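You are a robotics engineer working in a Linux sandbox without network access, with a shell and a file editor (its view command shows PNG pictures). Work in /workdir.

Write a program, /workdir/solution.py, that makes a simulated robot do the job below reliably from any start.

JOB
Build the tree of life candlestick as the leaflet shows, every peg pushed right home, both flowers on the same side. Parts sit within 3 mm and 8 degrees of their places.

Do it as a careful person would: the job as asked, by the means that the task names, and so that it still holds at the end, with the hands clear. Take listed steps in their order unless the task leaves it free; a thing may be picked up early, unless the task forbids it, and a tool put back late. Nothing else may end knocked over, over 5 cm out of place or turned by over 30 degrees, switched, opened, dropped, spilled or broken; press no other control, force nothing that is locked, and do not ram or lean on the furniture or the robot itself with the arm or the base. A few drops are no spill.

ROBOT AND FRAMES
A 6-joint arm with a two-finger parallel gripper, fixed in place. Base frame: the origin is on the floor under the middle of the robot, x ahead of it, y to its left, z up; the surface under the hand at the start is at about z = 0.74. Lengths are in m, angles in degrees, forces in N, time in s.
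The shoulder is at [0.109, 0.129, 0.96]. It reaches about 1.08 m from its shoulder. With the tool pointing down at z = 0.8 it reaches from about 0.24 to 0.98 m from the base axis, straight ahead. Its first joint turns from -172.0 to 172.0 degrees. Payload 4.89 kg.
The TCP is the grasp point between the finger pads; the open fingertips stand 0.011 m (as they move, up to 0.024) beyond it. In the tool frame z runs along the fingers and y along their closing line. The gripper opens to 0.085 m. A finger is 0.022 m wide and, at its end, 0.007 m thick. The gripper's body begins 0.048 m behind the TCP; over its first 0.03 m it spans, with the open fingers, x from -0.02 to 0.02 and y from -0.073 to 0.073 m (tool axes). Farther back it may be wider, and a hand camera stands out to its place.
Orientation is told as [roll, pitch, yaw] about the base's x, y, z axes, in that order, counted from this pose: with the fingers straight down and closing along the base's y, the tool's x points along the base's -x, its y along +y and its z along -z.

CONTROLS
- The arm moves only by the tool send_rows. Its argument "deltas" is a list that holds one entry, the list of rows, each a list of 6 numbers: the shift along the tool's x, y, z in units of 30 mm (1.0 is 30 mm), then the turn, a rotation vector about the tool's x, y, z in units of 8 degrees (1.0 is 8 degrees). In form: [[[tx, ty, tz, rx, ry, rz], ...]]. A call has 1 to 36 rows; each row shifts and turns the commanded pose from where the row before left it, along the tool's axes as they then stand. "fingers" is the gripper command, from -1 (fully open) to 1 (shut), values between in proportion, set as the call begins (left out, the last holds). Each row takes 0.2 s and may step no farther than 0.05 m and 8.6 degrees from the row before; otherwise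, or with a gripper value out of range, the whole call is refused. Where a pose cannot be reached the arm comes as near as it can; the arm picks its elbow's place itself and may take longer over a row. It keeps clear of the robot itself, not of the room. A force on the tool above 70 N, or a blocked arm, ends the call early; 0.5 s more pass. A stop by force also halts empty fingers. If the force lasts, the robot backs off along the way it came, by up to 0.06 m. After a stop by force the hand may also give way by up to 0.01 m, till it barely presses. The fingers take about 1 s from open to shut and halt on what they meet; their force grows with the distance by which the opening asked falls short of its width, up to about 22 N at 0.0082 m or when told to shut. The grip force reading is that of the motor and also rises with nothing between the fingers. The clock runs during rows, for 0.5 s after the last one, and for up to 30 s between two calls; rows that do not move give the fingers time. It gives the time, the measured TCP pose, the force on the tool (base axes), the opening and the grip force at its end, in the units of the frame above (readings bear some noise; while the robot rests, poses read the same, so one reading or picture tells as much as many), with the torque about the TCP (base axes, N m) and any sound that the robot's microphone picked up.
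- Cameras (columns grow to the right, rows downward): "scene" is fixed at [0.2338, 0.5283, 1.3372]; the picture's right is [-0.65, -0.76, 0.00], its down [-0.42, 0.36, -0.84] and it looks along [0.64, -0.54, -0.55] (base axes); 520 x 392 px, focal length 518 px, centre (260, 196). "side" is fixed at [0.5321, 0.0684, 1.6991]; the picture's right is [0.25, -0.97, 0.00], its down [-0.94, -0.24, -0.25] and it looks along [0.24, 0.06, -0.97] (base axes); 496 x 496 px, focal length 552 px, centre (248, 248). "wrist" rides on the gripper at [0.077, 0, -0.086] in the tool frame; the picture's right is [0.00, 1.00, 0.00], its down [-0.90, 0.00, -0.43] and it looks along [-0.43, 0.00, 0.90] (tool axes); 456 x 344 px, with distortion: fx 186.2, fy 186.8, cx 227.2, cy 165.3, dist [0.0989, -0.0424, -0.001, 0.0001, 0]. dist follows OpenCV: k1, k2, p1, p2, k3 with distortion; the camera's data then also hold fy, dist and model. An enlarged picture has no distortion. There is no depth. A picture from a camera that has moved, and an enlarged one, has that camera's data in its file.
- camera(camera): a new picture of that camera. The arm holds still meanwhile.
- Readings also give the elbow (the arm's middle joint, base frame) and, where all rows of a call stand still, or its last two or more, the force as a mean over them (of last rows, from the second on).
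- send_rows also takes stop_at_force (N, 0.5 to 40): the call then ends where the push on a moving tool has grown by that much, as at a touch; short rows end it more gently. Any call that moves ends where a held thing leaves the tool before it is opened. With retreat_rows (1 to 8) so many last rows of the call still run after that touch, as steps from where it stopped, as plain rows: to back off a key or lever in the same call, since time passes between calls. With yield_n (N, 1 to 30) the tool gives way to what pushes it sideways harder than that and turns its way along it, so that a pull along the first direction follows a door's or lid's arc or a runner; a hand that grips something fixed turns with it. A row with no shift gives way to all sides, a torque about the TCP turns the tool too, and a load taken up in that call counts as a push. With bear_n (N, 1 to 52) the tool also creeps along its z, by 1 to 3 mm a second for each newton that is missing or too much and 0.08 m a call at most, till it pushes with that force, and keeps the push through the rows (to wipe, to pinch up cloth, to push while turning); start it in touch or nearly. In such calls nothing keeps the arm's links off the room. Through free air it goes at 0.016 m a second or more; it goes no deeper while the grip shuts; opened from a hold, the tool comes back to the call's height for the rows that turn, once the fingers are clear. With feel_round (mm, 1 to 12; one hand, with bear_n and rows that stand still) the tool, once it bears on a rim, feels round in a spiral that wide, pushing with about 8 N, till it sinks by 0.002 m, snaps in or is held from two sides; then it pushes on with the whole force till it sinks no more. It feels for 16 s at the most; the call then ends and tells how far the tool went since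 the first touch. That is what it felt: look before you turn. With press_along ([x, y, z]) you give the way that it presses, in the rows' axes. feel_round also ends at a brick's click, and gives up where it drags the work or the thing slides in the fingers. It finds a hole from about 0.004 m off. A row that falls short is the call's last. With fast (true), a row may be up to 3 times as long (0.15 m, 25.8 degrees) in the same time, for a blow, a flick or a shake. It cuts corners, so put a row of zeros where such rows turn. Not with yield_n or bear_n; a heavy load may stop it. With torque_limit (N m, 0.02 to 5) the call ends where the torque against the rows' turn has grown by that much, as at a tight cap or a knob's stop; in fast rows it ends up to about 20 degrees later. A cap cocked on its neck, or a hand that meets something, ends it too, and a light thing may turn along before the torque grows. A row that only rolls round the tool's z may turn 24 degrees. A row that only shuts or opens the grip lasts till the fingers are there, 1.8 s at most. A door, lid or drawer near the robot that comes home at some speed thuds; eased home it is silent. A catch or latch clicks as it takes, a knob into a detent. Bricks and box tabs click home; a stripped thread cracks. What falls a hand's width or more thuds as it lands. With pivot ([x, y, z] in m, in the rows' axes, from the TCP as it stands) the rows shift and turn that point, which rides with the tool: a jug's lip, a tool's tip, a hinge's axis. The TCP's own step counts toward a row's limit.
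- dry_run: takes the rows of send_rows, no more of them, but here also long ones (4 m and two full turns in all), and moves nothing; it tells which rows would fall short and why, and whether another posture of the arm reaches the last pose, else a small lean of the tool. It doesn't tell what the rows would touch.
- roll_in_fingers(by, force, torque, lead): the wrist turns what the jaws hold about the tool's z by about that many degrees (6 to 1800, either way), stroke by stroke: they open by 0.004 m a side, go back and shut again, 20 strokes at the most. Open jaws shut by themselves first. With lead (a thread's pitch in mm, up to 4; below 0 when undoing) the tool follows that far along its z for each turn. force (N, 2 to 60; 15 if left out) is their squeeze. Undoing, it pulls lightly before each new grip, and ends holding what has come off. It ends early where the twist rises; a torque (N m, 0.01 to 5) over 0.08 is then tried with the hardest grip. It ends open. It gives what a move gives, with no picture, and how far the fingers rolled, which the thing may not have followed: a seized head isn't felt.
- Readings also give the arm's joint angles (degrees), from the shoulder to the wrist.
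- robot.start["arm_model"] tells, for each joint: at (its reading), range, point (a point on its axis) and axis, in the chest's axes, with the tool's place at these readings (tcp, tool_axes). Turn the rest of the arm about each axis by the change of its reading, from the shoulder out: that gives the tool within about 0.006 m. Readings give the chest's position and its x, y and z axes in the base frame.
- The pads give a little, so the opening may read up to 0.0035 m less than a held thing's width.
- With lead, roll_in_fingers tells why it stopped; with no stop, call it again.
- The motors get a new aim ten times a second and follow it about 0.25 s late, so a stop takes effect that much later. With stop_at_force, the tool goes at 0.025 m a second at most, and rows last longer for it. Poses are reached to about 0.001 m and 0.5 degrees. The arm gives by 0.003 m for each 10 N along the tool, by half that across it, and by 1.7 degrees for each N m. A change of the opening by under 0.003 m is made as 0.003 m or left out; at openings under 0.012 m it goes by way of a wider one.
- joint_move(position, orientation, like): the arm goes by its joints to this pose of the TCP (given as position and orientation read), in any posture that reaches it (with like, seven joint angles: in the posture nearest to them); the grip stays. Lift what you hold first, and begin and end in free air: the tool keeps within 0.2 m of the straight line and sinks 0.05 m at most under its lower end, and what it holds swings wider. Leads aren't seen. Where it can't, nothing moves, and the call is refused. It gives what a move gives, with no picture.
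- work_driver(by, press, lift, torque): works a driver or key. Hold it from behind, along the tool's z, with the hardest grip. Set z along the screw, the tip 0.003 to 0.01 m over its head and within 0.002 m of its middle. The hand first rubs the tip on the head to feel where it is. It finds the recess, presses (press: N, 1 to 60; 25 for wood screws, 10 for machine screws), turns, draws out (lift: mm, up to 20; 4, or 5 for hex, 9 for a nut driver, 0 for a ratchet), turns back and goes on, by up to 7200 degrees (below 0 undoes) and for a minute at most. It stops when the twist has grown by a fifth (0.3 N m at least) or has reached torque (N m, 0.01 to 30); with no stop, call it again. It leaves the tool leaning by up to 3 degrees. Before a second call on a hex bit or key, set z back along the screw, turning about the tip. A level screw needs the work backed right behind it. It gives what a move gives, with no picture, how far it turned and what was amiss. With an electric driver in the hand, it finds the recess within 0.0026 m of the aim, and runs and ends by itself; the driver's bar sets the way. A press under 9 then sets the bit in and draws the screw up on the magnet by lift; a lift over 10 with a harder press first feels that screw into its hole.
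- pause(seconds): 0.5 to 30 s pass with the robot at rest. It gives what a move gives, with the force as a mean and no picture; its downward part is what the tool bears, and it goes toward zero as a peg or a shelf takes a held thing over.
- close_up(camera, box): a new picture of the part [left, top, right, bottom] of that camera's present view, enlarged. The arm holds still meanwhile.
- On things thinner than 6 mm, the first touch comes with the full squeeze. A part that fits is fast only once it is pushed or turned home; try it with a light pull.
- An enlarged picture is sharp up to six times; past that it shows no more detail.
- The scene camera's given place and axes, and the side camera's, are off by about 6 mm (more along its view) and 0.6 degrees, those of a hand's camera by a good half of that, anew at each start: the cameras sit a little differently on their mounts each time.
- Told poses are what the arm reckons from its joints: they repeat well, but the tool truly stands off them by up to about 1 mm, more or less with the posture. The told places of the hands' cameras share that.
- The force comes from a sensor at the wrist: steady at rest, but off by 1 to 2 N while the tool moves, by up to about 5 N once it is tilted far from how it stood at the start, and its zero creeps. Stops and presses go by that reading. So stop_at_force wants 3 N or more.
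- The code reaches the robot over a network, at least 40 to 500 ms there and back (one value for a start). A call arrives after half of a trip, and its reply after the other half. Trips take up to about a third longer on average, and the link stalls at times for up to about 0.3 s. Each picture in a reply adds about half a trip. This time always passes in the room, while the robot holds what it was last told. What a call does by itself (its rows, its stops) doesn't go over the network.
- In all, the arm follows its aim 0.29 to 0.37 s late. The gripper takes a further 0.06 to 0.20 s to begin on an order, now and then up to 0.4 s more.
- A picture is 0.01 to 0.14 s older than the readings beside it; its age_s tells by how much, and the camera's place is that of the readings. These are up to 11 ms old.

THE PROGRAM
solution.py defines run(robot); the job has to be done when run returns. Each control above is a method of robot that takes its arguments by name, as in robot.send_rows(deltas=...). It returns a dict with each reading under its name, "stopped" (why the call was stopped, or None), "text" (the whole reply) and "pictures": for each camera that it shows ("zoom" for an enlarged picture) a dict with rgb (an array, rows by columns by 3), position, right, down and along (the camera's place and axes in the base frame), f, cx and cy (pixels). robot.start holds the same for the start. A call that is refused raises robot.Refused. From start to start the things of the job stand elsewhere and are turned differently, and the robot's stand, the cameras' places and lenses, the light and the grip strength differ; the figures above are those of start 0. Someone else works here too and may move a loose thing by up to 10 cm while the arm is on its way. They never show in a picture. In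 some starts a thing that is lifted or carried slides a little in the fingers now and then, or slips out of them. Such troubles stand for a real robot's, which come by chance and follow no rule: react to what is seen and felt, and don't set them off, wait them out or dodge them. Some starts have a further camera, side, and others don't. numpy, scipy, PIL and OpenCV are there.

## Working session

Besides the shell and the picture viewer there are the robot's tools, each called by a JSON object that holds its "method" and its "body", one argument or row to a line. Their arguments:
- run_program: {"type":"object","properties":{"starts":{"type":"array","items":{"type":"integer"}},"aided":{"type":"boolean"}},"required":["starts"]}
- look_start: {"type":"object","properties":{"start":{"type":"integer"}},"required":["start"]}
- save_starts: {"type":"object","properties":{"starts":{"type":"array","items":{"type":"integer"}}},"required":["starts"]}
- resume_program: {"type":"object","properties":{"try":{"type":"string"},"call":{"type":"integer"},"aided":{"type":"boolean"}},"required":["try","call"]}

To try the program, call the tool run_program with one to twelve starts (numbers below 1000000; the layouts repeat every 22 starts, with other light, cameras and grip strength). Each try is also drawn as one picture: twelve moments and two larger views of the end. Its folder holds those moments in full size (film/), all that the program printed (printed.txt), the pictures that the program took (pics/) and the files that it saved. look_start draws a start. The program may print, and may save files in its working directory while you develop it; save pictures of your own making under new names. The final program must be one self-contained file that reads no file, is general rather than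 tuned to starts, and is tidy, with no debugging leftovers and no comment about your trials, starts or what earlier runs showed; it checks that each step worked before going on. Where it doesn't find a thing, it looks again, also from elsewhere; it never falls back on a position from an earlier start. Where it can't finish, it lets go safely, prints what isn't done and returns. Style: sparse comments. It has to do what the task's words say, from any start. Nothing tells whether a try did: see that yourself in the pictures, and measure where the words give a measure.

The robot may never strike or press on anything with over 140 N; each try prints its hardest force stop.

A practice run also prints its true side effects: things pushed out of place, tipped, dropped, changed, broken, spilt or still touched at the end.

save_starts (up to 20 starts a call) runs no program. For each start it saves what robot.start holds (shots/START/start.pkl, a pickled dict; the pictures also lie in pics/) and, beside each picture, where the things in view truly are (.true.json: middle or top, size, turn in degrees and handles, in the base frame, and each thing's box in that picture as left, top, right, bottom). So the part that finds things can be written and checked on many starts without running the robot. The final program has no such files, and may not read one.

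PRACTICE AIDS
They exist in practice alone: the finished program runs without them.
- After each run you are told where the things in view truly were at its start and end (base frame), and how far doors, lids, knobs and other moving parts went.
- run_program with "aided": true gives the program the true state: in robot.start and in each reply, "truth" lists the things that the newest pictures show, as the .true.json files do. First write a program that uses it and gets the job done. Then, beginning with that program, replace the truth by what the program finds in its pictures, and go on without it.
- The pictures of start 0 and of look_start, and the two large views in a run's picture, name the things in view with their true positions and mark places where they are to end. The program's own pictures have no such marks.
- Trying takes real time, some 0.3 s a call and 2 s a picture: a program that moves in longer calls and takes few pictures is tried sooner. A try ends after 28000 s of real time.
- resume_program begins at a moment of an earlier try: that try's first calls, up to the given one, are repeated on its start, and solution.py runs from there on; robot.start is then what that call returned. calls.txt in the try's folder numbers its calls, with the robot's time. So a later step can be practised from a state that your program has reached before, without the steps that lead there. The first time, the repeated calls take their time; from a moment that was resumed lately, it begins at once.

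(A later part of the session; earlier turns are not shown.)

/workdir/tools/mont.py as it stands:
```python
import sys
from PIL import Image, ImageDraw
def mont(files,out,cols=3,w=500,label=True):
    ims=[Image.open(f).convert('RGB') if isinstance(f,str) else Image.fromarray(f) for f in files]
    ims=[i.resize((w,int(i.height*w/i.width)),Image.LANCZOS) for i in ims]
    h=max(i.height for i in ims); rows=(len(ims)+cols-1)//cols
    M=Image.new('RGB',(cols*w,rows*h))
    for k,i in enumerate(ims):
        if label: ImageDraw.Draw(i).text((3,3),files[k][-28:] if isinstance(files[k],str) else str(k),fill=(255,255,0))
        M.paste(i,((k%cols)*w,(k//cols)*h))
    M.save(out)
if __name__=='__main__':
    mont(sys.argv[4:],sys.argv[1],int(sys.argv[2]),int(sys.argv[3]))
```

```bash
cd /workdir && cat src/e_*.py src/f_*.py src/g_*.py
```

```text
# ---------------------------------------------------------------- finding things

AREA = np.array([(0.25, -0.5), (1.2, 0.6)])
PAPER = ((0.0, 0.0), (0.04, -0.07), 0.035)
BARE = ((0.1, -0.17), (0.17, -0.32), 0.04)
WING = ((-0.2, 0.25), (-1.0, 1.0), 0.12)
ODD_COLOURS = [((-0.5, -0.05), (-1.6, 0.1), 0.15), ((0.25, 0.5), (0.5, 1.0), 0.13)]
HOLES = np.array([(-72, -26, 0), (-72, 26, 0), (-22, -26, 0), (-22, 26, 0), (26, 0, 0)]) * MM
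CANDLE_HOLES = np.array([(72, -26, 0), (72, 26, 0)]) * MM
DRILLED_TOP, PEGGED_TOP = TABLE + 0.018, TABLE + 0.022
LEVELS = (TABLE, TABLE + 0.009, DRILLED_TOP, PEGGED_TOP)


def lattice(*spans):
    return np.stack(np.meshgrid(*spans, indexing='ij'), -1)


def level_grid(step, z):
    return lattice(np.arange(*AREA[:, 0], step), np.arange(*AREA[:, 1], step), [z])[:, :, 0]


def read_off(views, points, layer):
    """A layer of each view at the points, and where the views see them past the hand."""
    values, seen = [], []
    for view in views:
        if view.clear is None:
            corners = np.array(list(itertools.product((-1, 1), repeat=3)))
            shapes = [np.c_[apply(box.T, corners * box.half), np.zeros(8)] for box in hand_boxes(view)]
            covered = paint(hulls(shapes, np.eye(4), view), view.size) | (view.rgb.max(2) == 0)
            view.clear = 1 - cv2.dilate(covered, np.ones((5, 5)))
        pixels = view.project(points)
        values.append(sample(layer(view), pixels))
        seen.append(view.inside(pixels, 1) & (sample(view.clear, pixels) > 0))
    return np.array(values), np.array(seen)


def likeness(views, points, tint, pale=False):
    """The mean and the least likeness to a tint at the points, over the views that see them."""
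    like, seen = read_off(views, points, lambda view: colours(view).like(tint) * (colours(view).light if pale else 1))
    count = seen.sum(0)
    return (like * seen).sum(0) / np.maximum(count, 1), np.where(seen, like, 1).min(0) * (count >= min(2, len(views)))


def balance_white(views):
    """Takes the light's colour from the table's wood."""
    points = lattice(np.arange(0.55, 0.85, 0.004), np.arange(-0.12, 0.22, 0.004), [TABLE])
    rgb, seen = read_off(views, points, lambda view: cv2.blur(view.rgb, (3, 3)).astype(np.float32))
    found = tints(rgb[seen])
    wood = np.median(found, 0)
    for radius in (0.12, 0.08, 0.05, 0.05):
        wood = np.median(found[np.linalg.norm(found - wood, axis=1) < radius], 0)
    Colours.white = wood - WOOD


def find_leaflet(views):
    """The frame at the middle of the leaflet's lower edge, y pointing behind it; None if there is no such edge."""
    step = 0.004
    grid = level_grid(step, TABLE)
    paper, wood = (likeness(views, grid, tint)[0].astype(np.float32) for tint in (PAPER, BARE))
    middle, best = np.array([*grid.mean((0, 1))[:2], TABLE]), (0.45, None)
    local = lattice(*[np.arange(-0.6, 0.6, step)] * 2, [0])[:, :, 0]
    for yaw in np.arange(-180, 0, 1.5):
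        points = apply(upright(*middle, yaw), local)
        cells = (points[..., 1::-1] - AREA[0, ::-1]) / step
        white, bare = sample(paper, cells), sample(wood, cells)
        edge = np.roll(cv2.blur(white, (3, 105)), -2, 1) * np.roll(cv2.blur(bare, (3, 105)), 2, 1)
        ends = np.roll(cv2.blur(white, (3, 3)), -2, 1)
        score = edge - 0.15 * (np.roll(ends, 56, 0) + np.roll(ends, -56, 0))
        k = np.unravel_index(score.argmax(), score.shape)
        if score[k] > best[0]:
            best = score[k], upright(*points[k], yaw)
    return best[1]


def leaflet_boxes(T):
    """The leaflet, the back of the table, and the neighbours' things on both sides."""
    slope = T @ pose(turn(EX, 59))
    return [Box(slope @ pose(at=(0, 0.155, -0.03)), (0.218, 0.158, 0.033)),
            Box(slope @ pose(at=(0, 0.17, -0.09)), (0.9, 0.17, 0.03)),
            Box(T @ pose(at=(0, 0.5, 0.3)), (1.2, 0.25, 0.5)),
            Box(T @ pose(at=(0.75, -0.2, 0)), (0.27, 0.4, 0.13))]


def find_drilled_block(views):
    """The drilled block's pose from its holes, x pointing to the candles."""
    step = 0.0012
    grid = level_grid(step, DRILLED_TOP)
    bright, seen = read_off(views, grid, lambda view: colours(view).smooth[..., 0])
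    around = np.array([cv2.morphologyEx(b, cv2.MORPH_CLOSE, np.ones((13, 13))) for b in bright])
    dark = (np.clip(1 - bright / (around + 1), 0, 0.5) * seen).sum(0) / np.maximum(seen.sum(0), 1)
    wooden = cv2.blur(likeness(views, grid, ((0.05, -0.08), (0.17, -0.3), 0.05))[0], (17, 17))
    _, _, stats, centres = cv2.connectedComponentsWithStats(((dark > 0.24) & (wooden > 0.55)).astype(np.uint8))
    round_ = (stats[:, 4] > 18) & (stats[:, 2:4].max(1) < 14) & (stats[:, 4] > 0.5 * stats[:, 2:4].max(1) ** 2)
    spots = (AREA[0] + step * centres[round_, ::-1]) @ [1, 1j]
    holes, best = HOLES[:, :2] @ [1, 1j], (3.6, None)
    for (a, b), (p, q) in itertools.product(itertools.permutations(spots[:60], 2), itertools.combinations(holes, 2)):
        if abs(abs(b - a) - abs(q - p)) < 0.003:
            apart = np.abs((a + (holes - p) * (b - a) / (q - p))[:, None] - spots)
            hit = apart.min(1) < 0.004
            if hit.sum() >= 3:
                own, found = holes[hit], spots[apart.argmin(1)[hit]]
                yaw = np.angle(np.vdot(own - own.mean(), found - found.mean()))
                at = found.mean() - own.mean() * np.exp(1j * yaw)
                T = upright(at.real, at.imag, DRILLED_TOP, np.degrees(yaw))
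                candles = apply(T, CANDLE_HOLES)[:, None] + np.linspace(0.01, 0.04, 6)[:, None] * EZ
                score = hit.sum() + 1.5 * likeness(views, candles, CANDLE.tint)[0].mean()
                if score > best[0]:
                    best = score, T
    return best[1]


def find_clutter(views, leaflet):
    """Boxes round the dish and the packet, told by their colours."""
    step = 0.004
    grid = level_grid(step, TABLE + 0.012)
    odd = np.max([likeness(views, grid, tint)[0] for tint in ODD_COLOURS], 0) > 0.45
    odd &= apply(inv(leaflet), grid)[..., 1] < 0
    count, labels = cv2.connectedComponents(cv2.dilate(odd.astype(np.uint8), np.ones((3, 3))))
    boxes = []
    for k in range(1, count):
        if (odd & (labels == k)).sum() > 25:
            (x, y), size, yaw = cv2.minAreaRect(grid[labels == k][:, :2].astype(np.float32))
            boxes.append(Box(upright(x, y, TABLE + 0.01, yaw), (size[0] / 2, size[1] / 2, 0.01)))
    return boxes


def candidates(kind, views, leaflet):
    """Places on the table where the views agree on the part's colour, the likeliest first."""
    step = 0.004
    heights = [h for h in (0.006, 0.013, 0.02, 0.028, 0.037, 0.048, 0.062) if h < 2 * kind.middle[2] + 0.012]
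    grid = level_grid(step, TABLE)
    mass = 0
    for height in heights:
        mean, least = likeness(views, grid + height * EZ, kind.tint, kind.pale)
        mass += (least + 0.5 * mean ** 3).astype(np.float32)
    local = apply(inv(leaflet), grid)
    mass *= local[..., 1] < np.where(np.abs(local[..., 0]) < 0.22, -0.003, 0.06)
    size = np.clip(kind.radius / 3, 0.005, 0.025) / step
    score = cv2.GaussianBlur(mass, (0, 0), size) - kind.pale * cv2.GaussianBlur(mass, (0, 0), 3 * size)
    peaks = (score >= cv2.dilate(score, np.ones((int(3 * size) | 1,) * 2))) & (score > 0.12)
    score = np.minimum(score, 2) / (1 + (np.hypot(local[..., 0], local[..., 1] + 0.18) / 0.42) ** 4)
    if kind is BIRD:
        wings = np.max([likeness(views, grid + height * EZ, WING)[0] for height in (0.008, 0.014, 0.02)], 0)
        score *= 0.15 + np.clip(cv2.dilate(wings, np.ones((5, 5))) / 0.25, 0, 1) * (cv2.blur(wings, (9, 9)) < 0.2)
    return grid[peaks][np.argsort(-score[peaks])]


def guesses(kind, near, views):
    """Resting poses near a place that put the part on its colour in all views, the likeliest first."""
    step = max(kind.radius / 30, 0.0012)
    n, reach = int(kind.radius / step) + 9, 8
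    origin = np.array([near[0] - n * step, near[1] - n * step, TABLE])
    top = 0.024 + 2 * max(kind.middle[2], 0.013)
    space = origin + step * lattice(*[np.arange(2 * n + 1)] * 2, np.arange(int(top / step) + 2))
    mean, least = likeness(views, space, kind.tint, kind.pale)
    volume = (mean + least) / 2
    shifts = lattice(*[np.arange(-reach, reach + 1)] * 2, [0]).reshape(-1, 3)
    found = []
    for rest in kind.rests:
        span = 360 if abs(rest[2, 2]) < 0.99 else 360 / kind.fold if kind.fold else 1
        options = []
        for yaw in np.arange(0, span, 12):
            T = kind.lying(turn(EZ, yaw) @ rest, near[0], near[1], TABLE)
            for level in LEVELS:
                cells = ((apply(T, kind.inner) + (level - TABLE) * EZ - origin) / step).round().astype(int)
                strides = np.array(volume.strides) // volume.itemsize
                scores = volume.ravel().take((cells @ strides)[None] + (shifts @ strides)[:, None], mode='clip').mean(1)
                lift = (level - TABLE) * EZ
                options.append((scores.max() - 0.02 * (level > TABLE), shifted(T, step * shifts[scores.argmax()] + lift)))
        options.sort(key=lambda o: -o[0])
        chosen = options[:1]
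        for score, T in options:
            if len(chosen) < 3 and all(gap(T, other)[1] > 50 or gap(T, other)[0] > 0.008 for _, other in chosen):
                chosen.append((score, T))
        found += chosen
    found.sort(key=lambda o: -o[0])
    return [T for score, T in found[:9] if score > max(0.3, found[0][0] - 0.17)]


def settled(kind, T):
    """The pose set straight, if the part stands on a known level; else None."""
    level = min(LEVELS, key=lambda z: abs(z - kind.lowest(T)))
    up = EZ * np.sign(T[2, 2])
    if angle(T[:3, 2], up) > 7 or abs(level - kind.lowest(T)) > 0.003:
        return None
    return kind.lying(swing(T[:3, 2], up) @ T[:3, :3], *apply(T, kind.middle)[:2], level)


STANDING, LYING = spread((8, 8, 0.4), (0.3, 0.3, 15)), spread((8, 8, 3), (8, 8, 15))


def locate(kind, near, views, boxes, starts=()):
    """The pose near a place that fits the views best, and how well."""
    best = None, 0.0
    for T in list(starts) + guesses(kind, near, views):
        T, met = fit(kind, T, views, LYING, boxes, (4, 3, 2, 1.3, 1, 0.8))
        straight = settled(kind, T)
        if straight is not None:
            straight, other = fit(kind, straight, views, STANDING, boxes, (1.5, 1, 0.8))
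            if other > met - 0.06:
                T, met = straight, other + 0.02
        met *= min(1, 0.5 + likeness(views, apply(T, kind.inner), kind.tint, kind.pale)[0].mean() / 1.3)
        met += 0.05 * (T[2, 2] > 0.99)
        if met > best[1]:
            best = T, met
        if met > 1.02:
            break
    return best


def find(kind, count, views, leaflet, boxes, expected=(), taken=()):
    """The poses of up to so many parts of a kind, looked for first where expected, and not at the taken points."""
    found = []
    options = [(apply(T, kind.middle), [T]) for T in expected]
    for near, starts in options + [(near, []) for near in candidates(kind, views, leaflet)[:count + 6]]:
        known = np.array(list(taken) + [apply(T, kind.middle) for _, T in found]).reshape(-1, 3)
        if sum(met > 0.8 for met, _ in found) >= count or (np.linalg.norm((known - near)[:, :2], axis=1) < 0.012).any():
            continue
        T, met = locate(kind, near, views, boxes, starts)
        if met > 0.5 and (np.linalg.norm(known - apply(T, kind.middle), axis=1) > 0.012).all():
            found.append((met + 0.2 * len(starts), T))
    return [T for _, T in sorted(found, key=lambda f: -f[0])[:count]]


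# ---------------------------------------------------------------- choosing grasps and views

# Where on the pads a part is taken: mm from the tip, mm off their middle, and the cost of that.
PADS = [(10, 0, 0), (6, 0, 0.6), (16, 0, 0.4), (4, 0, 1.6), (6, 5, 1.0), (6, -5, 1.0), (4, 7, 2.5), (4, -7, 2.5)]
APPROACH = 0.07


class Grasp:
    """A way to hold a part: the tool's pose in the part's frame, and the width between the pads."""

    def __init__(self, tool, width, cost):
        self.tool, self.width, self.cost = tool, width, cost

    def opening(self, spare):
        return min(self.width + spare, 0.085)


def grasps(kind, best_lean):
    """All grasps of a kind; they cost least where the camera sees the peg best."""
    found = []
    for (x, z, line, width, cost), lean, (depth, off, extra) in itertools.product(kind.grips, range(-170, 181, 10), PADS):
        for y in (line, -line) if x or kind.fold == 1 else (line,):
            rot = np.c_[np.cross(EZ, y), y, -EZ] @ turn(EY, -lean)
            at = np.array([x, 0, z]) * MM - rot @ [off * MM, 0, fingertip(width * MM) - depth * MM]
            found.append(Grasp(pose(rot, at), width * MM, cost + extra + min(abs(lean - best_lean) / 15, 4)))
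    return found


def strain(tools):
    """The cost of tool poses that lean far or come near the joints' limits."""
    slack = joints_for(tools)[1]
    tilt = np.degrees(np.arccos(np.clip(-tools[:, 2, 2], -1, 1)))
    return np.where((slack > 2) & (tilt < 100), (tilt / 55) ** 2 + np.clip(22 - slack, 0, None) / 7, np.inf)


def moved(tools, by):
    out = tools.copy()
    out[:, :3, 3] += by
    return out


def best_pose(tools, width, opening, rise, boxes):
    """Of tool poses at which to take or leave a part, the one with the most room: its cost and number."""
    ways = [moved(tools, -back * tools[:, :3, 2]) for back in (0, 0.02, 0.045, APPROACH)] + [moved(tools, rise)]
    cost = np.max([strain(way) for way in (ways[0], ways[3], ways[4])], 0)
    usable = np.isfinite(cost)
    if not usable.any():
        return np.inf, 0
    room = np.minimum(clearance(np.concatenate([way[usable] for way in ways]), hand_balls(opening), boxes, 0.03)
                      .reshape(len(ways), -1).min(0), clearance(tools[usable], hand_balls(width), boxes, 0.03))
    cost[usable] += np.where(room > 0.7 * MM, 9 * MM / (np.abs(room) + MM), np.inf)
    return cost.min(), cost.argmin()


def suits(kind, grasp, opening):
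    """Whether the hand passes the part itself, and then touches it with the pads alone."""
    shut, boxes = hand_balls(grasp.width), kind.boxes(inv(grasp.tool))
    balls = [shut[shut[:, 3] > 0.004] + [0, 0, 0, 0.002]]
    balls += [hand_balls(opening) - [0, 0, back, 0] for back in (0, 0.012, 0.025, 0.04)]
    balls = np.vstack(balls)
    return min((box.distance(balls[:, :3]) - balls[:, 3]).min() for box in boxes) > 0.001


def plan_grasp(kind, T, goals, rise, best_lean, boxes):
    """The best way to take a part to one of the goals: (cost, grasp, the part's pose for it, opening), or None."""
    if not kind.fold and abs(T[2, 2]) < 0.95:
        T = T @ upright(0, 0, 0, np.degrees(np.arctan2(T[2, 1], T[2, 0])))
    takes, options = T @ kind.turns, []
    for grasp in grasps(kind, best_lean):
        options.append((grasp.cost + strain(takes @ grasp.tool).min() + strain(goals @ grasp.tool).min(), grasp))
    best = np.inf,
    for bound, grasp in sorted(options, key=lambda o: o[0]):
        if bound + 0.6 >= best[0]:
            break
        leave = None
        for spare, extra in ((0.018, 0), (0.009, 1)):
            opening = grasp.opening(spare)
            take, number = best_pose(takes @ grasp.tool, grasp.width, opening, 0.04 * EZ, boxes)
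            if grasp.cost + take + extra < best[0] and suits(kind, grasp, opening):
                if leave is None:
                    leave = best_pose(goals @ grasp.tool, grasp.width, grasp.opening(0.008), rise, boxes)[0]
                if grasp.cost + take + extra + leave < best[0]:
                    best = grasp.cost + take + extra + leave, grasp, takes[number], opening
    return best if len(best) > 1 else None


def viewpoints(targets, distance, leans, start, balls, boxes, count):
    """Free tool poses from which the camera sees the targets (points, and boxes that may hide them) from different sides."""
    points = np.vstack([points for points, _ in targets])
    middle = (points.min(0) + points.max(0)) / 2
    options = np.array([looking_at(middle, yaw, lean, distance * far)
                        for yaw in range(-160, 161, 20) for lean in leans for far in (1, 1.35)])
    options = options[(joints_for(options)[1] > 6) & (clearance(options, balls, boxes) > 0.025)]
    eyes = options[:, :3, 3] + options[:, :3, :3] @ MOUNT[:3, 3]
    cost = np.linalg.norm(eyes - middle, axis=1) / distance
    for points, blockers in targets:
        covered = np.zeros(len(eyes) * len(points), bool)
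        for box in blockers:
            covered |= box.hides(np.tile(points, (len(eyes), 1)), np.repeat(eyes, len(points), 0))
        cost += 4 / len(targets) ** 0.5 * covered.reshape(len(eyes), len(points)).mean(1)
    chosen = []
    while len(chosen) < count and np.isfinite(cost).any():
        k = np.argmin(cost + [gap(start, T)[0] + gap(start, T)[1] / 250 for T in options])
        start = options[k]
        chosen.append(start)
        cost[np.array([angle(eye - middle, eyes[k] - middle) < 38 for eye in eyes])] = np.inf
    return chosen


# ---------------------------------------------------------------- the leaflet's steps

class Step:
    """A part and its seat in its parent: how deep it goes in, how hard it is pushed, how the hand best leans."""

    def __init__(self, name, kind, parent, at, depth, push, lean):
        self.name, self.kind, self.parent = name, kind, parent
        self.depth, self.push, self.lean = depth * MM, push, lean
        self.seat = pose(np.c_[EX, EZ, -EY] if kind is FLOWER else np.eye(3), np.array(at) * MM)


STEPS = [Step('trunk', TRUNK, 'foot', (0, 0, 12.8), 16.5, 4, 15),
         Step('bough', BOUGH, 'trunk', (0, 0, 77.3), 45, 4, 0),
         Step('left flower', FLOWER, 'bough', (-36.1, 5.8, 12.9), 14.4, 0, 40),
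         Step('right flower', FLOWER, 'bough', (36.1, 5.8, 12.9), 14.4, 0, 40),
         Step('wreath', WREATH, 'trunk', (0, 0, 101.3), 21, 4, 10),
         Step('left socket', SOCKET, 'bough', (-65.9, 0, 34.7), 8.5, 1.2, 25),
         Step('right socket', SOCKET, 'bough', (65.9, 0, 34.7), 8.5, 1.2, 25),
         Step('left candle', CANDLE, 'left socket', (0, 0, 14.5), 11, 1.2, 20),
         Step('right candle', CANDLE, 'right socket', (0, 0, 14.5), 11, 1.2, 20),
         Step('bird', BIRD, 'wreath', (0, 0, 86), 8, 3, 20)]


def foot_yaw(foot, views):
    """The foot's pose with its yaw set to its dots, by the least turn."""
    around = np.vstack([view.on_level(match_dots(view, foot, 0.013)[0], foot[2, 3] + DOTS[0, 2]) for view in views])
    around = apply(inv(foot), around)
    around = around[np.abs(np.hypot(around[:, 0], around[:, 1]) - DOTS[0, 0]) < 2.5 * MM]
    if len(around) < 6:
        return foot
    return foot @ upright(0, 0, 0, np.degrees(np.angle(np.exp(12j * np.arctan2(around[:, 1], around[:, 0])).sum())) / 12)


def misfit(step, parent, T):
    """How far (m) and how askew (degrees) a part is from its seat."""
    seat = parent @ step.seat
    askew = angle(T[:3, 2], seat[:3, 2])
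    if step.kind.fold in (1, 2):
        askew = min(gap(T @ twist, seat)[1] for twist in step.kind.turns)
    return np.linalg.norm(apply(T, step.kind.middle) - apply(seat, step.kind.middle)), askew
```

```bash
cd /workdir && cat src/h_*.py dev/dbg.py dev/e7.py dev/lib.py dev/see.py
```

```text
# ---------------------------------------------------------------- what is on the table

# Tool places, yaws and leans for looking over the table; the second set is for looking again.
SURVEYS = [[((0.57, 0.27, 1.16), -22, 5), ((0.60, -0.04, 1.16), 8, 3), ((0.76, -0.19, 1.13), 18, 6), ((0.85, 0.08, 1.11), -12, 4)],
           [((0.50, 0.10, 1.14), 25, 4), ((0.66, 0.30, 1.14), -45, 4), ((0.84, -0.06, 1.12), -15, 4), ((0.66, -0.26, 1.12), 40, 4)]]
DOT_VIEWS = [(0, 0, (0, 0, 0)), (0, 0, (0, -0.13, 0)), (20, 30, (0, 0, 0)), (90, 0, (-0.02, 0, 0)),
             (-90, 20, (0, 0, 0)), (-150, 0, (-0.05, 0, 0))]


class Part:
    def __init__(self, kind, T):
        self.kind, self.T = kind, T

    @property
    def middle(self):
        return apply(self.T, self.kind.middle)

    @property
    def corners(self):
        return apply(self.T, self.kind.corners)


class Table:
    """What is known of the things on the table, and the moves and looks among them."""

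    def __init__(self, robot):
        self.arm = Arm(robot)
        self.leaflet, self.drilled, self.pegged, self.clutter = None, None, None, []
        self.loose, self.tree = [], {}
        self.overview, self.surveys = [], 0

    def boxes(self, *skip):
        out = self.clutter + ([] if self.leaflet is None else leaflet_boxes(self.leaflet))
        for T, width in ((self.drilled, 0.1), (self.pegged, 0.11)):
            if T is not None:
                height = (T[2, 3] - TABLE) / 2
                out.append(Box(shifted(T, -height * EZ), (0.096, width / 2 + 0.001, height)))
        parts = self.loose + list(self.tree.values())
        return out + [box for part in parts if part not in skip for box in part.kind.boxes(part.T)]

    def balls(self):
        hand = hand_balls(self.arm.opening)
        return hand if self.arm.load is None else np.vstack([hand, self.arm.load[0].balls(self.arm.load[1])])

    def way_to(self, T):
        for margin in (0.035, 0.015):
            legs = find_path(self.arm.aim, T, self.balls(), self.boxes(), margin)
            if legs is not None:
                return legs
        return None

    def go(self, T):
        legs = self.way_to(T)
        if legs is None:
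            raise Trouble('there is no free way')
        if not self.arm.travel(legs, 0.04 if self.arm.load is None else 0.025):
            raise Trouble('the arm was stopped on its way')

    def views_of(self, parts, distance, leans, count=2):
        """Enlarged pictures of the parts from different sides."""
        targets = [(apply(part.T, part.kind.inner[:30]), self.boxes(part)) for part in parts]
        corners = np.vstack([part.corners + 0.008 * way for part in parts for way in (EX, -EX, EY, -EY, EZ)])
        views = []
        for T in viewpoints(targets, distance, leans, self.arm.aim, self.balls(), self.boxes(), count + 2):
            if len(views) < count and self.way_to(T) is not None:
                self.go(T)
                views.append(self.arm.close_up(corners, 0.06))
        if not views:
            raise Trouble('there is no place to look from')
        return views

    def look_over(self):
        views = []
        for at, yaw, lean in SURVEYS[self.surveys % 2]:
            self.go(pose(turn(EZ, yaw) @ turn(EY, -lean) @ DOWN, at))
            views.append(self.arm.panorama())
            keep(views[-1], 'pan')  #DEV
        self.surveys += 1
        self.overview = views
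        if self.leaflet is None:
            balance_white(views)
            self.leaflet = find_leaflet(views)
        if self.leaflet is None:
            raise Trouble('the leaflet is not found')

    def calibrate(self):
        """Finds the foot, and from its dots how the camera sits on the hand."""
        places = candidates(FOOT, self.overview, self.leaflet)
        if not len(places):
            raise Trouble('the foot is not found')
        foot, first, sights = upright(*places[0]), None, []
        anything = [Box(pose(at=(0.7, 0, TABLE)), (0.6, 0.6, 0.125))]
        for yaw, lean, off in DOT_VIEWS:
            T = looking_at(foot[:3, 3] + off, yaw, lean, 0.27)
            legs = find_path(self.arm.aim, T, self.balls(), self.boxes() + anything)
            if legs is None or not self.arm.travel(legs):
                continue
            view = self.arm.close_up(apply(foot, FOOT.corners), 0.05)
            keep(view, 'dots')  #DEV
            seen = foot_in(view, foot, [])
            if seen is not None:
                if first is None:
                    first = foot = seen
                seen = seen @ upright(0, 0, 0, 30 * round((yaw_of(first) - yaw_of(seen)) / 30))
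                sights.append((view, *match_dots(view, seen, 0.003)))
        if len(sights) < 4:
            raise Trouble('the dots on the foot are not seen')
        error, foot, miss = mount_from_dots(sights, upright(*foot[:2, 3], TABLE, yaw_of(foot)))
        print('cal', error[:3, 3] * 1e3, np.degrees(rotvec(error[:3, :3])), show(foot), miss, [len(x[1]) for x in sights])  #DEV
        if miss > 0.45:
            raise Trouble('the foot has moved while it was measured')
        self.arm.mount_error = error
        for view in self.overview:
            view.camera = view.told @ error
        self.leaflet = find_leaflet(self.overview)
        self.tree['foot'] = Part(FOOT, self.facing_us(foot))

    def facing_us(self, foot):
        """Of the foot's two poses, the one whose flower side, -y, is the easier to reach."""
        away = unit((foot[:3, 3] - SHOULDER) * [1, 1, 0]) + 0.4 * self.leaflet[:3, 1]
        return foot if foot[:3, 1] @ away > 0 else foot @ upright(0, 0, 0, 180)

    def find_tree(self):
        """Finds the foot again, and its yaw from its hole or from what stands on it."""
        foot, views = self.tree['foot'], self.overview
        for near in [foot.T[:3, 3]] + list(candidates(FOOT, views, self.leaflet)[:2]):
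            T, met = fit(FOOT, pose(foot.T[:3, :3], near), views, spread((30, 30, 0.5), 0.02), (), (15, 10, 6, 3, 1.5, 1))
            if met > 0.55:
                break
        else:
            raise Trouble('the foot is not found')
        T = foot_yaw(T, views)
        if gap(T, foot.T)[0] > 0.006 and len(self.tree) == 1:
            seen = foot_in(self.views_of([Part(FOOT, T)], 0.27, (0,), 1)[0], T, [])
            if seen is None:
                raise Trouble('the hole in the foot is not seen')
            T = self.facing_us(seen)
        elif gap(T, foot.T)[0] > 0.006:
            def colour_met(F):
                return sum(likeness(views, apply(F @ inv(foot.T) @ part.T, part.kind.inner), part.kind.tint)[0].mean()
                           for part in self.tree.values()) - gap(F, foot.T)[1] / 3000
            T = max((T @ upright(0, 0, 0, 30 * k) for k in range(12)), key=colour_met)
        move = T @ inv(foot.T)
        for part in self.tree.values():
            part.T = move @ part.T

    def check_tree(self, views):
        """Fits the built parts to the views from the foot up; those that are not home leave the tree."""
        foot = self.tree['foot']
        T, met = fit(FOOT, foot.T, views, spread((4, 4, 0.5), 0.05), self.boxes(foot), (4, 2.5, 1.5, 1, 0.8))
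        if met < 0.4:
            raise Trouble('the foot is not where it was')
        move = foot_yaw(T, views) @ inv(foot.T)
        for part in self.tree.values():
            part.T = move @ part.T
        astray, note = {}, []
        for step in STEPS:
            part, parent = self.tree.get(step.name), self.tree.get(step.parent)
            if part is not None and parent is not None:
                seat = parent.T @ step.seat
                starts = [seat @ twist for twist in (upright(0, 0, 0, 20 * k) for k in range(3 if step.kind is FLOWER else 1))]
                stiffness = spread(2.5, (3, 3, 12), seat[:3, :3])
                part.T, met = max((fit(step.kind, T, views, stiffness, self.boxes(part), (5, 3.5, 2, 1.3, 1, 0.8))
                                   for T in starts), key=lambda result: result[1])
                off, askew = misfit(step, parent.T, part.T)
                note.append(f'{step.name} {met:.2f} {(apply(inv(seat), part.middle) - step.kind.middle) * 1e3} {askew:.1f}')  #DEV
                if met > 0.4 and off < 0.0026 and askew < 7.5:
                    continue
            if part is not None:
                astray[step.name] = self.tree.pop(step.name)
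        print('  check', show(foot.T), '\n     '.join([''] + note))  #DEV
        return astray

    def survey(self):
        """Looks over the whole table and finds all things anew."""
        self.look_over()
        views = self.overview
        if 'foot' not in self.tree:
            self.calibrate()
        else:
            self.find_tree()
        self.clutter = find_clutter(views, self.leaflet)
        drilled = find_drilled_block(views)
        self.drilled = self.drilled if drilled is None else drilled
        before, self.loose = self.loose, []
        for kind in (BOUGH, WREATH, TRUNK, SOCKET, FLOWER, CANDLE, BIRD):
            built = [part for part in self.tree.values() if part.kind is kind]
            count = sum(step.kind is kind for step in STEPS) - len(built) - (self.arm.load is not None and self.arm.load[0] is kind)
            expected = [part.T for part in before if part.kind is kind]
            if kind is CANDLE and self.drilled is not None:
                expected += [self.drilled @ pose(at=hole - 0.009 * EZ) for hole in CANDLE_HOLES]
            if count:
                found = find(kind, count, views, self.leaflet, self.boxes(), expected, [part.middle for part in built])
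                self.loose += [Part(kind, T) for T in found]
            if kind is WREATH:
                self.place_pegged_block(before)
        print('survey', [f'{p.kind.name} {show(p.T)}' for p in self.loose])  #DEV

    def place_pegged_block(self, before):
        """The pegged block lies under the bough and the wreath as long as they stand on it."""
        def standing(parts, kind):
            return [part.T for part in parts if part.kind is kind and part.T[2, 2] > 0.99 and abs(part.T[2, 3] - PEGGED_TOP) < 0.004]

        bough, wreath, earlier = standing(self.loose, BOUGH), standing(self.loose, WREATH), standing(before, WREATH)
        if bough and wreath:
            T = upright(*bough[0][:2, 3], PEGGED_TOP, yaw_of(bough[0]) + 180 * (apply(inv(bough[0]), wreath[0][:3, 3])[1] > 0))
            self.pegged = T @ pose(at=(0.004, -0.028, 0))
        elif wreath and earlier and self.pegged is not None and gap(wreath[0], earlier[0])[0] > 0.005:
            now = min(wreath[0] @ WREATH.turns, key=lambda T: gap(T, earlier[0])[1])
            self.pegged = now @ inv(earlier[0]) @ self.pegged


import pickle
np.set_printoptions(precision=4, suppress=True, linewidth=200)
LOG = []
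KEYS = {'clock','position','orientation','wrist_force','ft_torque','grip_width','finger_force','joint angles','elbow','chest position','chest axes',"joints allow a turn about the tool's z of",'mean force'}
def say(a, tag=''):
    r = a.last
    print(tag, f"t={r['clock']}", (a.at[:3,3]*1e3).round(1), 'aim-at', ((a.aim[:3,3]-a.at[:3,3])*1e3).round(1), 'F', a.force.round(1), 'M', r['ft_torque'], 'w', r['grip_width'], r['finger_force'], r['stopped'] or '', [l for l in r['text'].split('\n') if l.split(':')[0] not in KEYS] or '')
def keep(v, tag, **k):
    LOG.append(dict(tag=tag, v=dict(v.__dict__,colours=None,clear=None,load=None if v.load is None else (v.load[0].name,v.load[1])), **k)); return v
def dump(): pickle.dump(LOG, open('log.pkl', 'wb'))
def truth(r, name): return [t for t in r['truth'] if name in t['name'] and 'size' in t]
def truth_boxes(r, skip=()):
    return [Box(upright(*t['centre'], t['yaw']), np.array(t['size'])/2) for t in r['truth'] if 'size' in t and not any(s in t['name'] for s in skip)]
def cube(P, h): return np.array(P) + h*np.array(list(itertools.product((-1,1),repeat=3)))*.6
def draw(v, items, name=None):
    im = cv2.resize(v.rgb, None, fx=2, fy=2, interpolation=cv2.INTER_CUBIC)
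    for kind, T in items:
        P, N = silhouette(kind.pieces, T, v, [])
        for q in (v.project(P) if len(P) else []): cv2.circle(im, tuple(((q*2+.5)*16).round().astype(int).tolist()), 12, (0,255,255), -1, cv2.LINE_AA, 4)
    if name: cv2.imwrite(name, im[..., ::-1])
    return im
def show(T): return f"{(T[:3,3]*1e3).round(1)} z{np.degrees(T[:2,2]).round(1)} yaw {yaw_of(T):.1f}"
import traceback, io, contextlib
def run(robot):
    out=io.StringIO(); j=Job(robot)
    with contextlib.redirect_stdout(out):
        try:
            j.build(); j.withdraw()
            print('LEFT',[s.name for s in j.left_to_do()])
        except Exception: print(traceback.format_exc()[-700:])
    dump(); t=out.getvalue(); open('out.txt','w').write(t)
    L=t.strip().split('\n'); print(' | '.join([l[15:] for l in L if l.startswith('Looking')]+[L[-1][:150]]),'JAM',t.count('JAM'),'SLID',t.count('SLID'))
import sys, json, glob, os, time; sys.path.insert(0,'/workdir/tools')
from mont import mont
_src=''.join(open(f).read() for f in sorted(glob.glob('/workdir/src/[a-y]_*.py')))
exec(_src+open('/workdir/dev/dbg.py').read())
def pic(path, me=np.eye(4), width=.085):
    d=json.load(open(path.replace('.png','.json'))); d['rgb']=cv2.imread(path)[...,::-1].copy()
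    if 'f' not in d: print(d.keys())
    return View(d, me, width)
def load(run):
    L=pickle.load(open(f'/workdir/runs/{run}/log.pkl','rb'))
    for l in L:
        v=View.__new__(View); v.__dict__.update(dict(load=None),**l['v']); v.colours=v.clear=None; l['v']=v
        if v.load: v.load=(globals()[v.load[0].upper()],v.load[1])
    return L
FIX={0:((1.009,.319,-52),(.954,-.009,-40),(.678,.227,-41)),2:((.981,.195,-38),(.877,-.134,-45),(.6,.091,-44)),5:((.974,.31,-44),(.75,-.065,-38),(.593,.125,-29)),
7:((.824,.32,-46),(.771,-.099,-45),(.563,.169,-56)),11:((.876,.325,-44),(.806,-.064,-45),None),12:((.912,.358,-46),(.786,-.052,-55),(.531,.146,-35)),
14:((.958,.282,-49),(.877,-.064,-45),(.598,.169,-60)),15:((.906,.254,-35),(.841,-.099,-45),(.548,.102,-39)),17:((1.034,.232,-39),(.901,-.102,-48),(.712,.217,-62)),19:(None,(.983,-.028,-45),(.74,.259,-30))}
NAME={'candlestick foot':FOOT,'clay trunk':TRUNK,'clay bough':BOUGH,'clay wreath':WREATH,'clay bird':BIRD,'candle socket':SOCKET,'candle':CANDLE,'clay flower':FLOWER}
def true_parts(s):
    th={}
    for f in glob.glob(f'/workdir/shots/{s%22}/pics/*.true.json')+glob.glob(f'/workdir/shots/{s%22}/*.true.json'):
        d=json.load(open(f)); d=d if isinstance(d,list) else d.get('things',d)
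        for t in d:
            if t['name'] in NAME: th[(t['name'],tuple(t['centre']))]=t
    return [(NAME[t['name']],upright(*(np.array(t['centre'])-[0,0,t['size'][2]/2]),t['yaw']),t) for t in th.values()]
def ortho(v,T,xr,yr,z=0,s=2):
    u=np.arange(xr[0]*s,xr[1]*s)/s; w=np.arange(yr[1]*s,yr[0]*s,-1)/s
    G=np.zeros((len(w),len(u),3))+z; G[...,0]=u[None]; G[...,1]=w[:,None]
    px=v.project(apply(T,G*MM)).astype(np.float32); return cv2.remap(v.rgb,px[...,0],px[...,1],cv2.INTER_CUBIC)
exec(open('/workdir/dev/lib.py').read())
L=load(sys.argv[1])
if len(sys.argv)==2:
    last=None; out=[]
    for i,l in enumerate(L):
        k=l['tag'][:4]+':'+l.get('kind','')[:3]
        if k!=last: out.append(f'{i} {k}')
        last=k
    print(', '.join(out)); sys.exit()
ims=[]; idx=[]
for a in sys.argv[2].split(','):
    idx+=list(range(int(a.split('-')[0]),int(a.split('-')[-1])+1))
for i in idx:
    l=L[i]; v=l['v']; items=[]
    if l.get('T') is not None: items.append((globals()[l['kind'].upper()],l['T']))
    if v.load and l['tag']=='parent': items.append((v.load[0],v.tool@v.load[1]))
    for n,T in l.get('tree',{}).items(): items.append((globals()[n.split()[-1].upper()],T))
    g=v.rgb; v.rgb=(255*(g/255.)**.7).astype(np.uint8)
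    im=draw(v,items); cv2.putText(im,f"{i} {l['tag']}",(5,40),0,1.3,(255,255,0),2); ims.append(im)
cols=int(sys.argv[3]) if len(sys.argv)>3 else 4
mont(ims,'view/a.png',cols,1500//cols,label=False)
```

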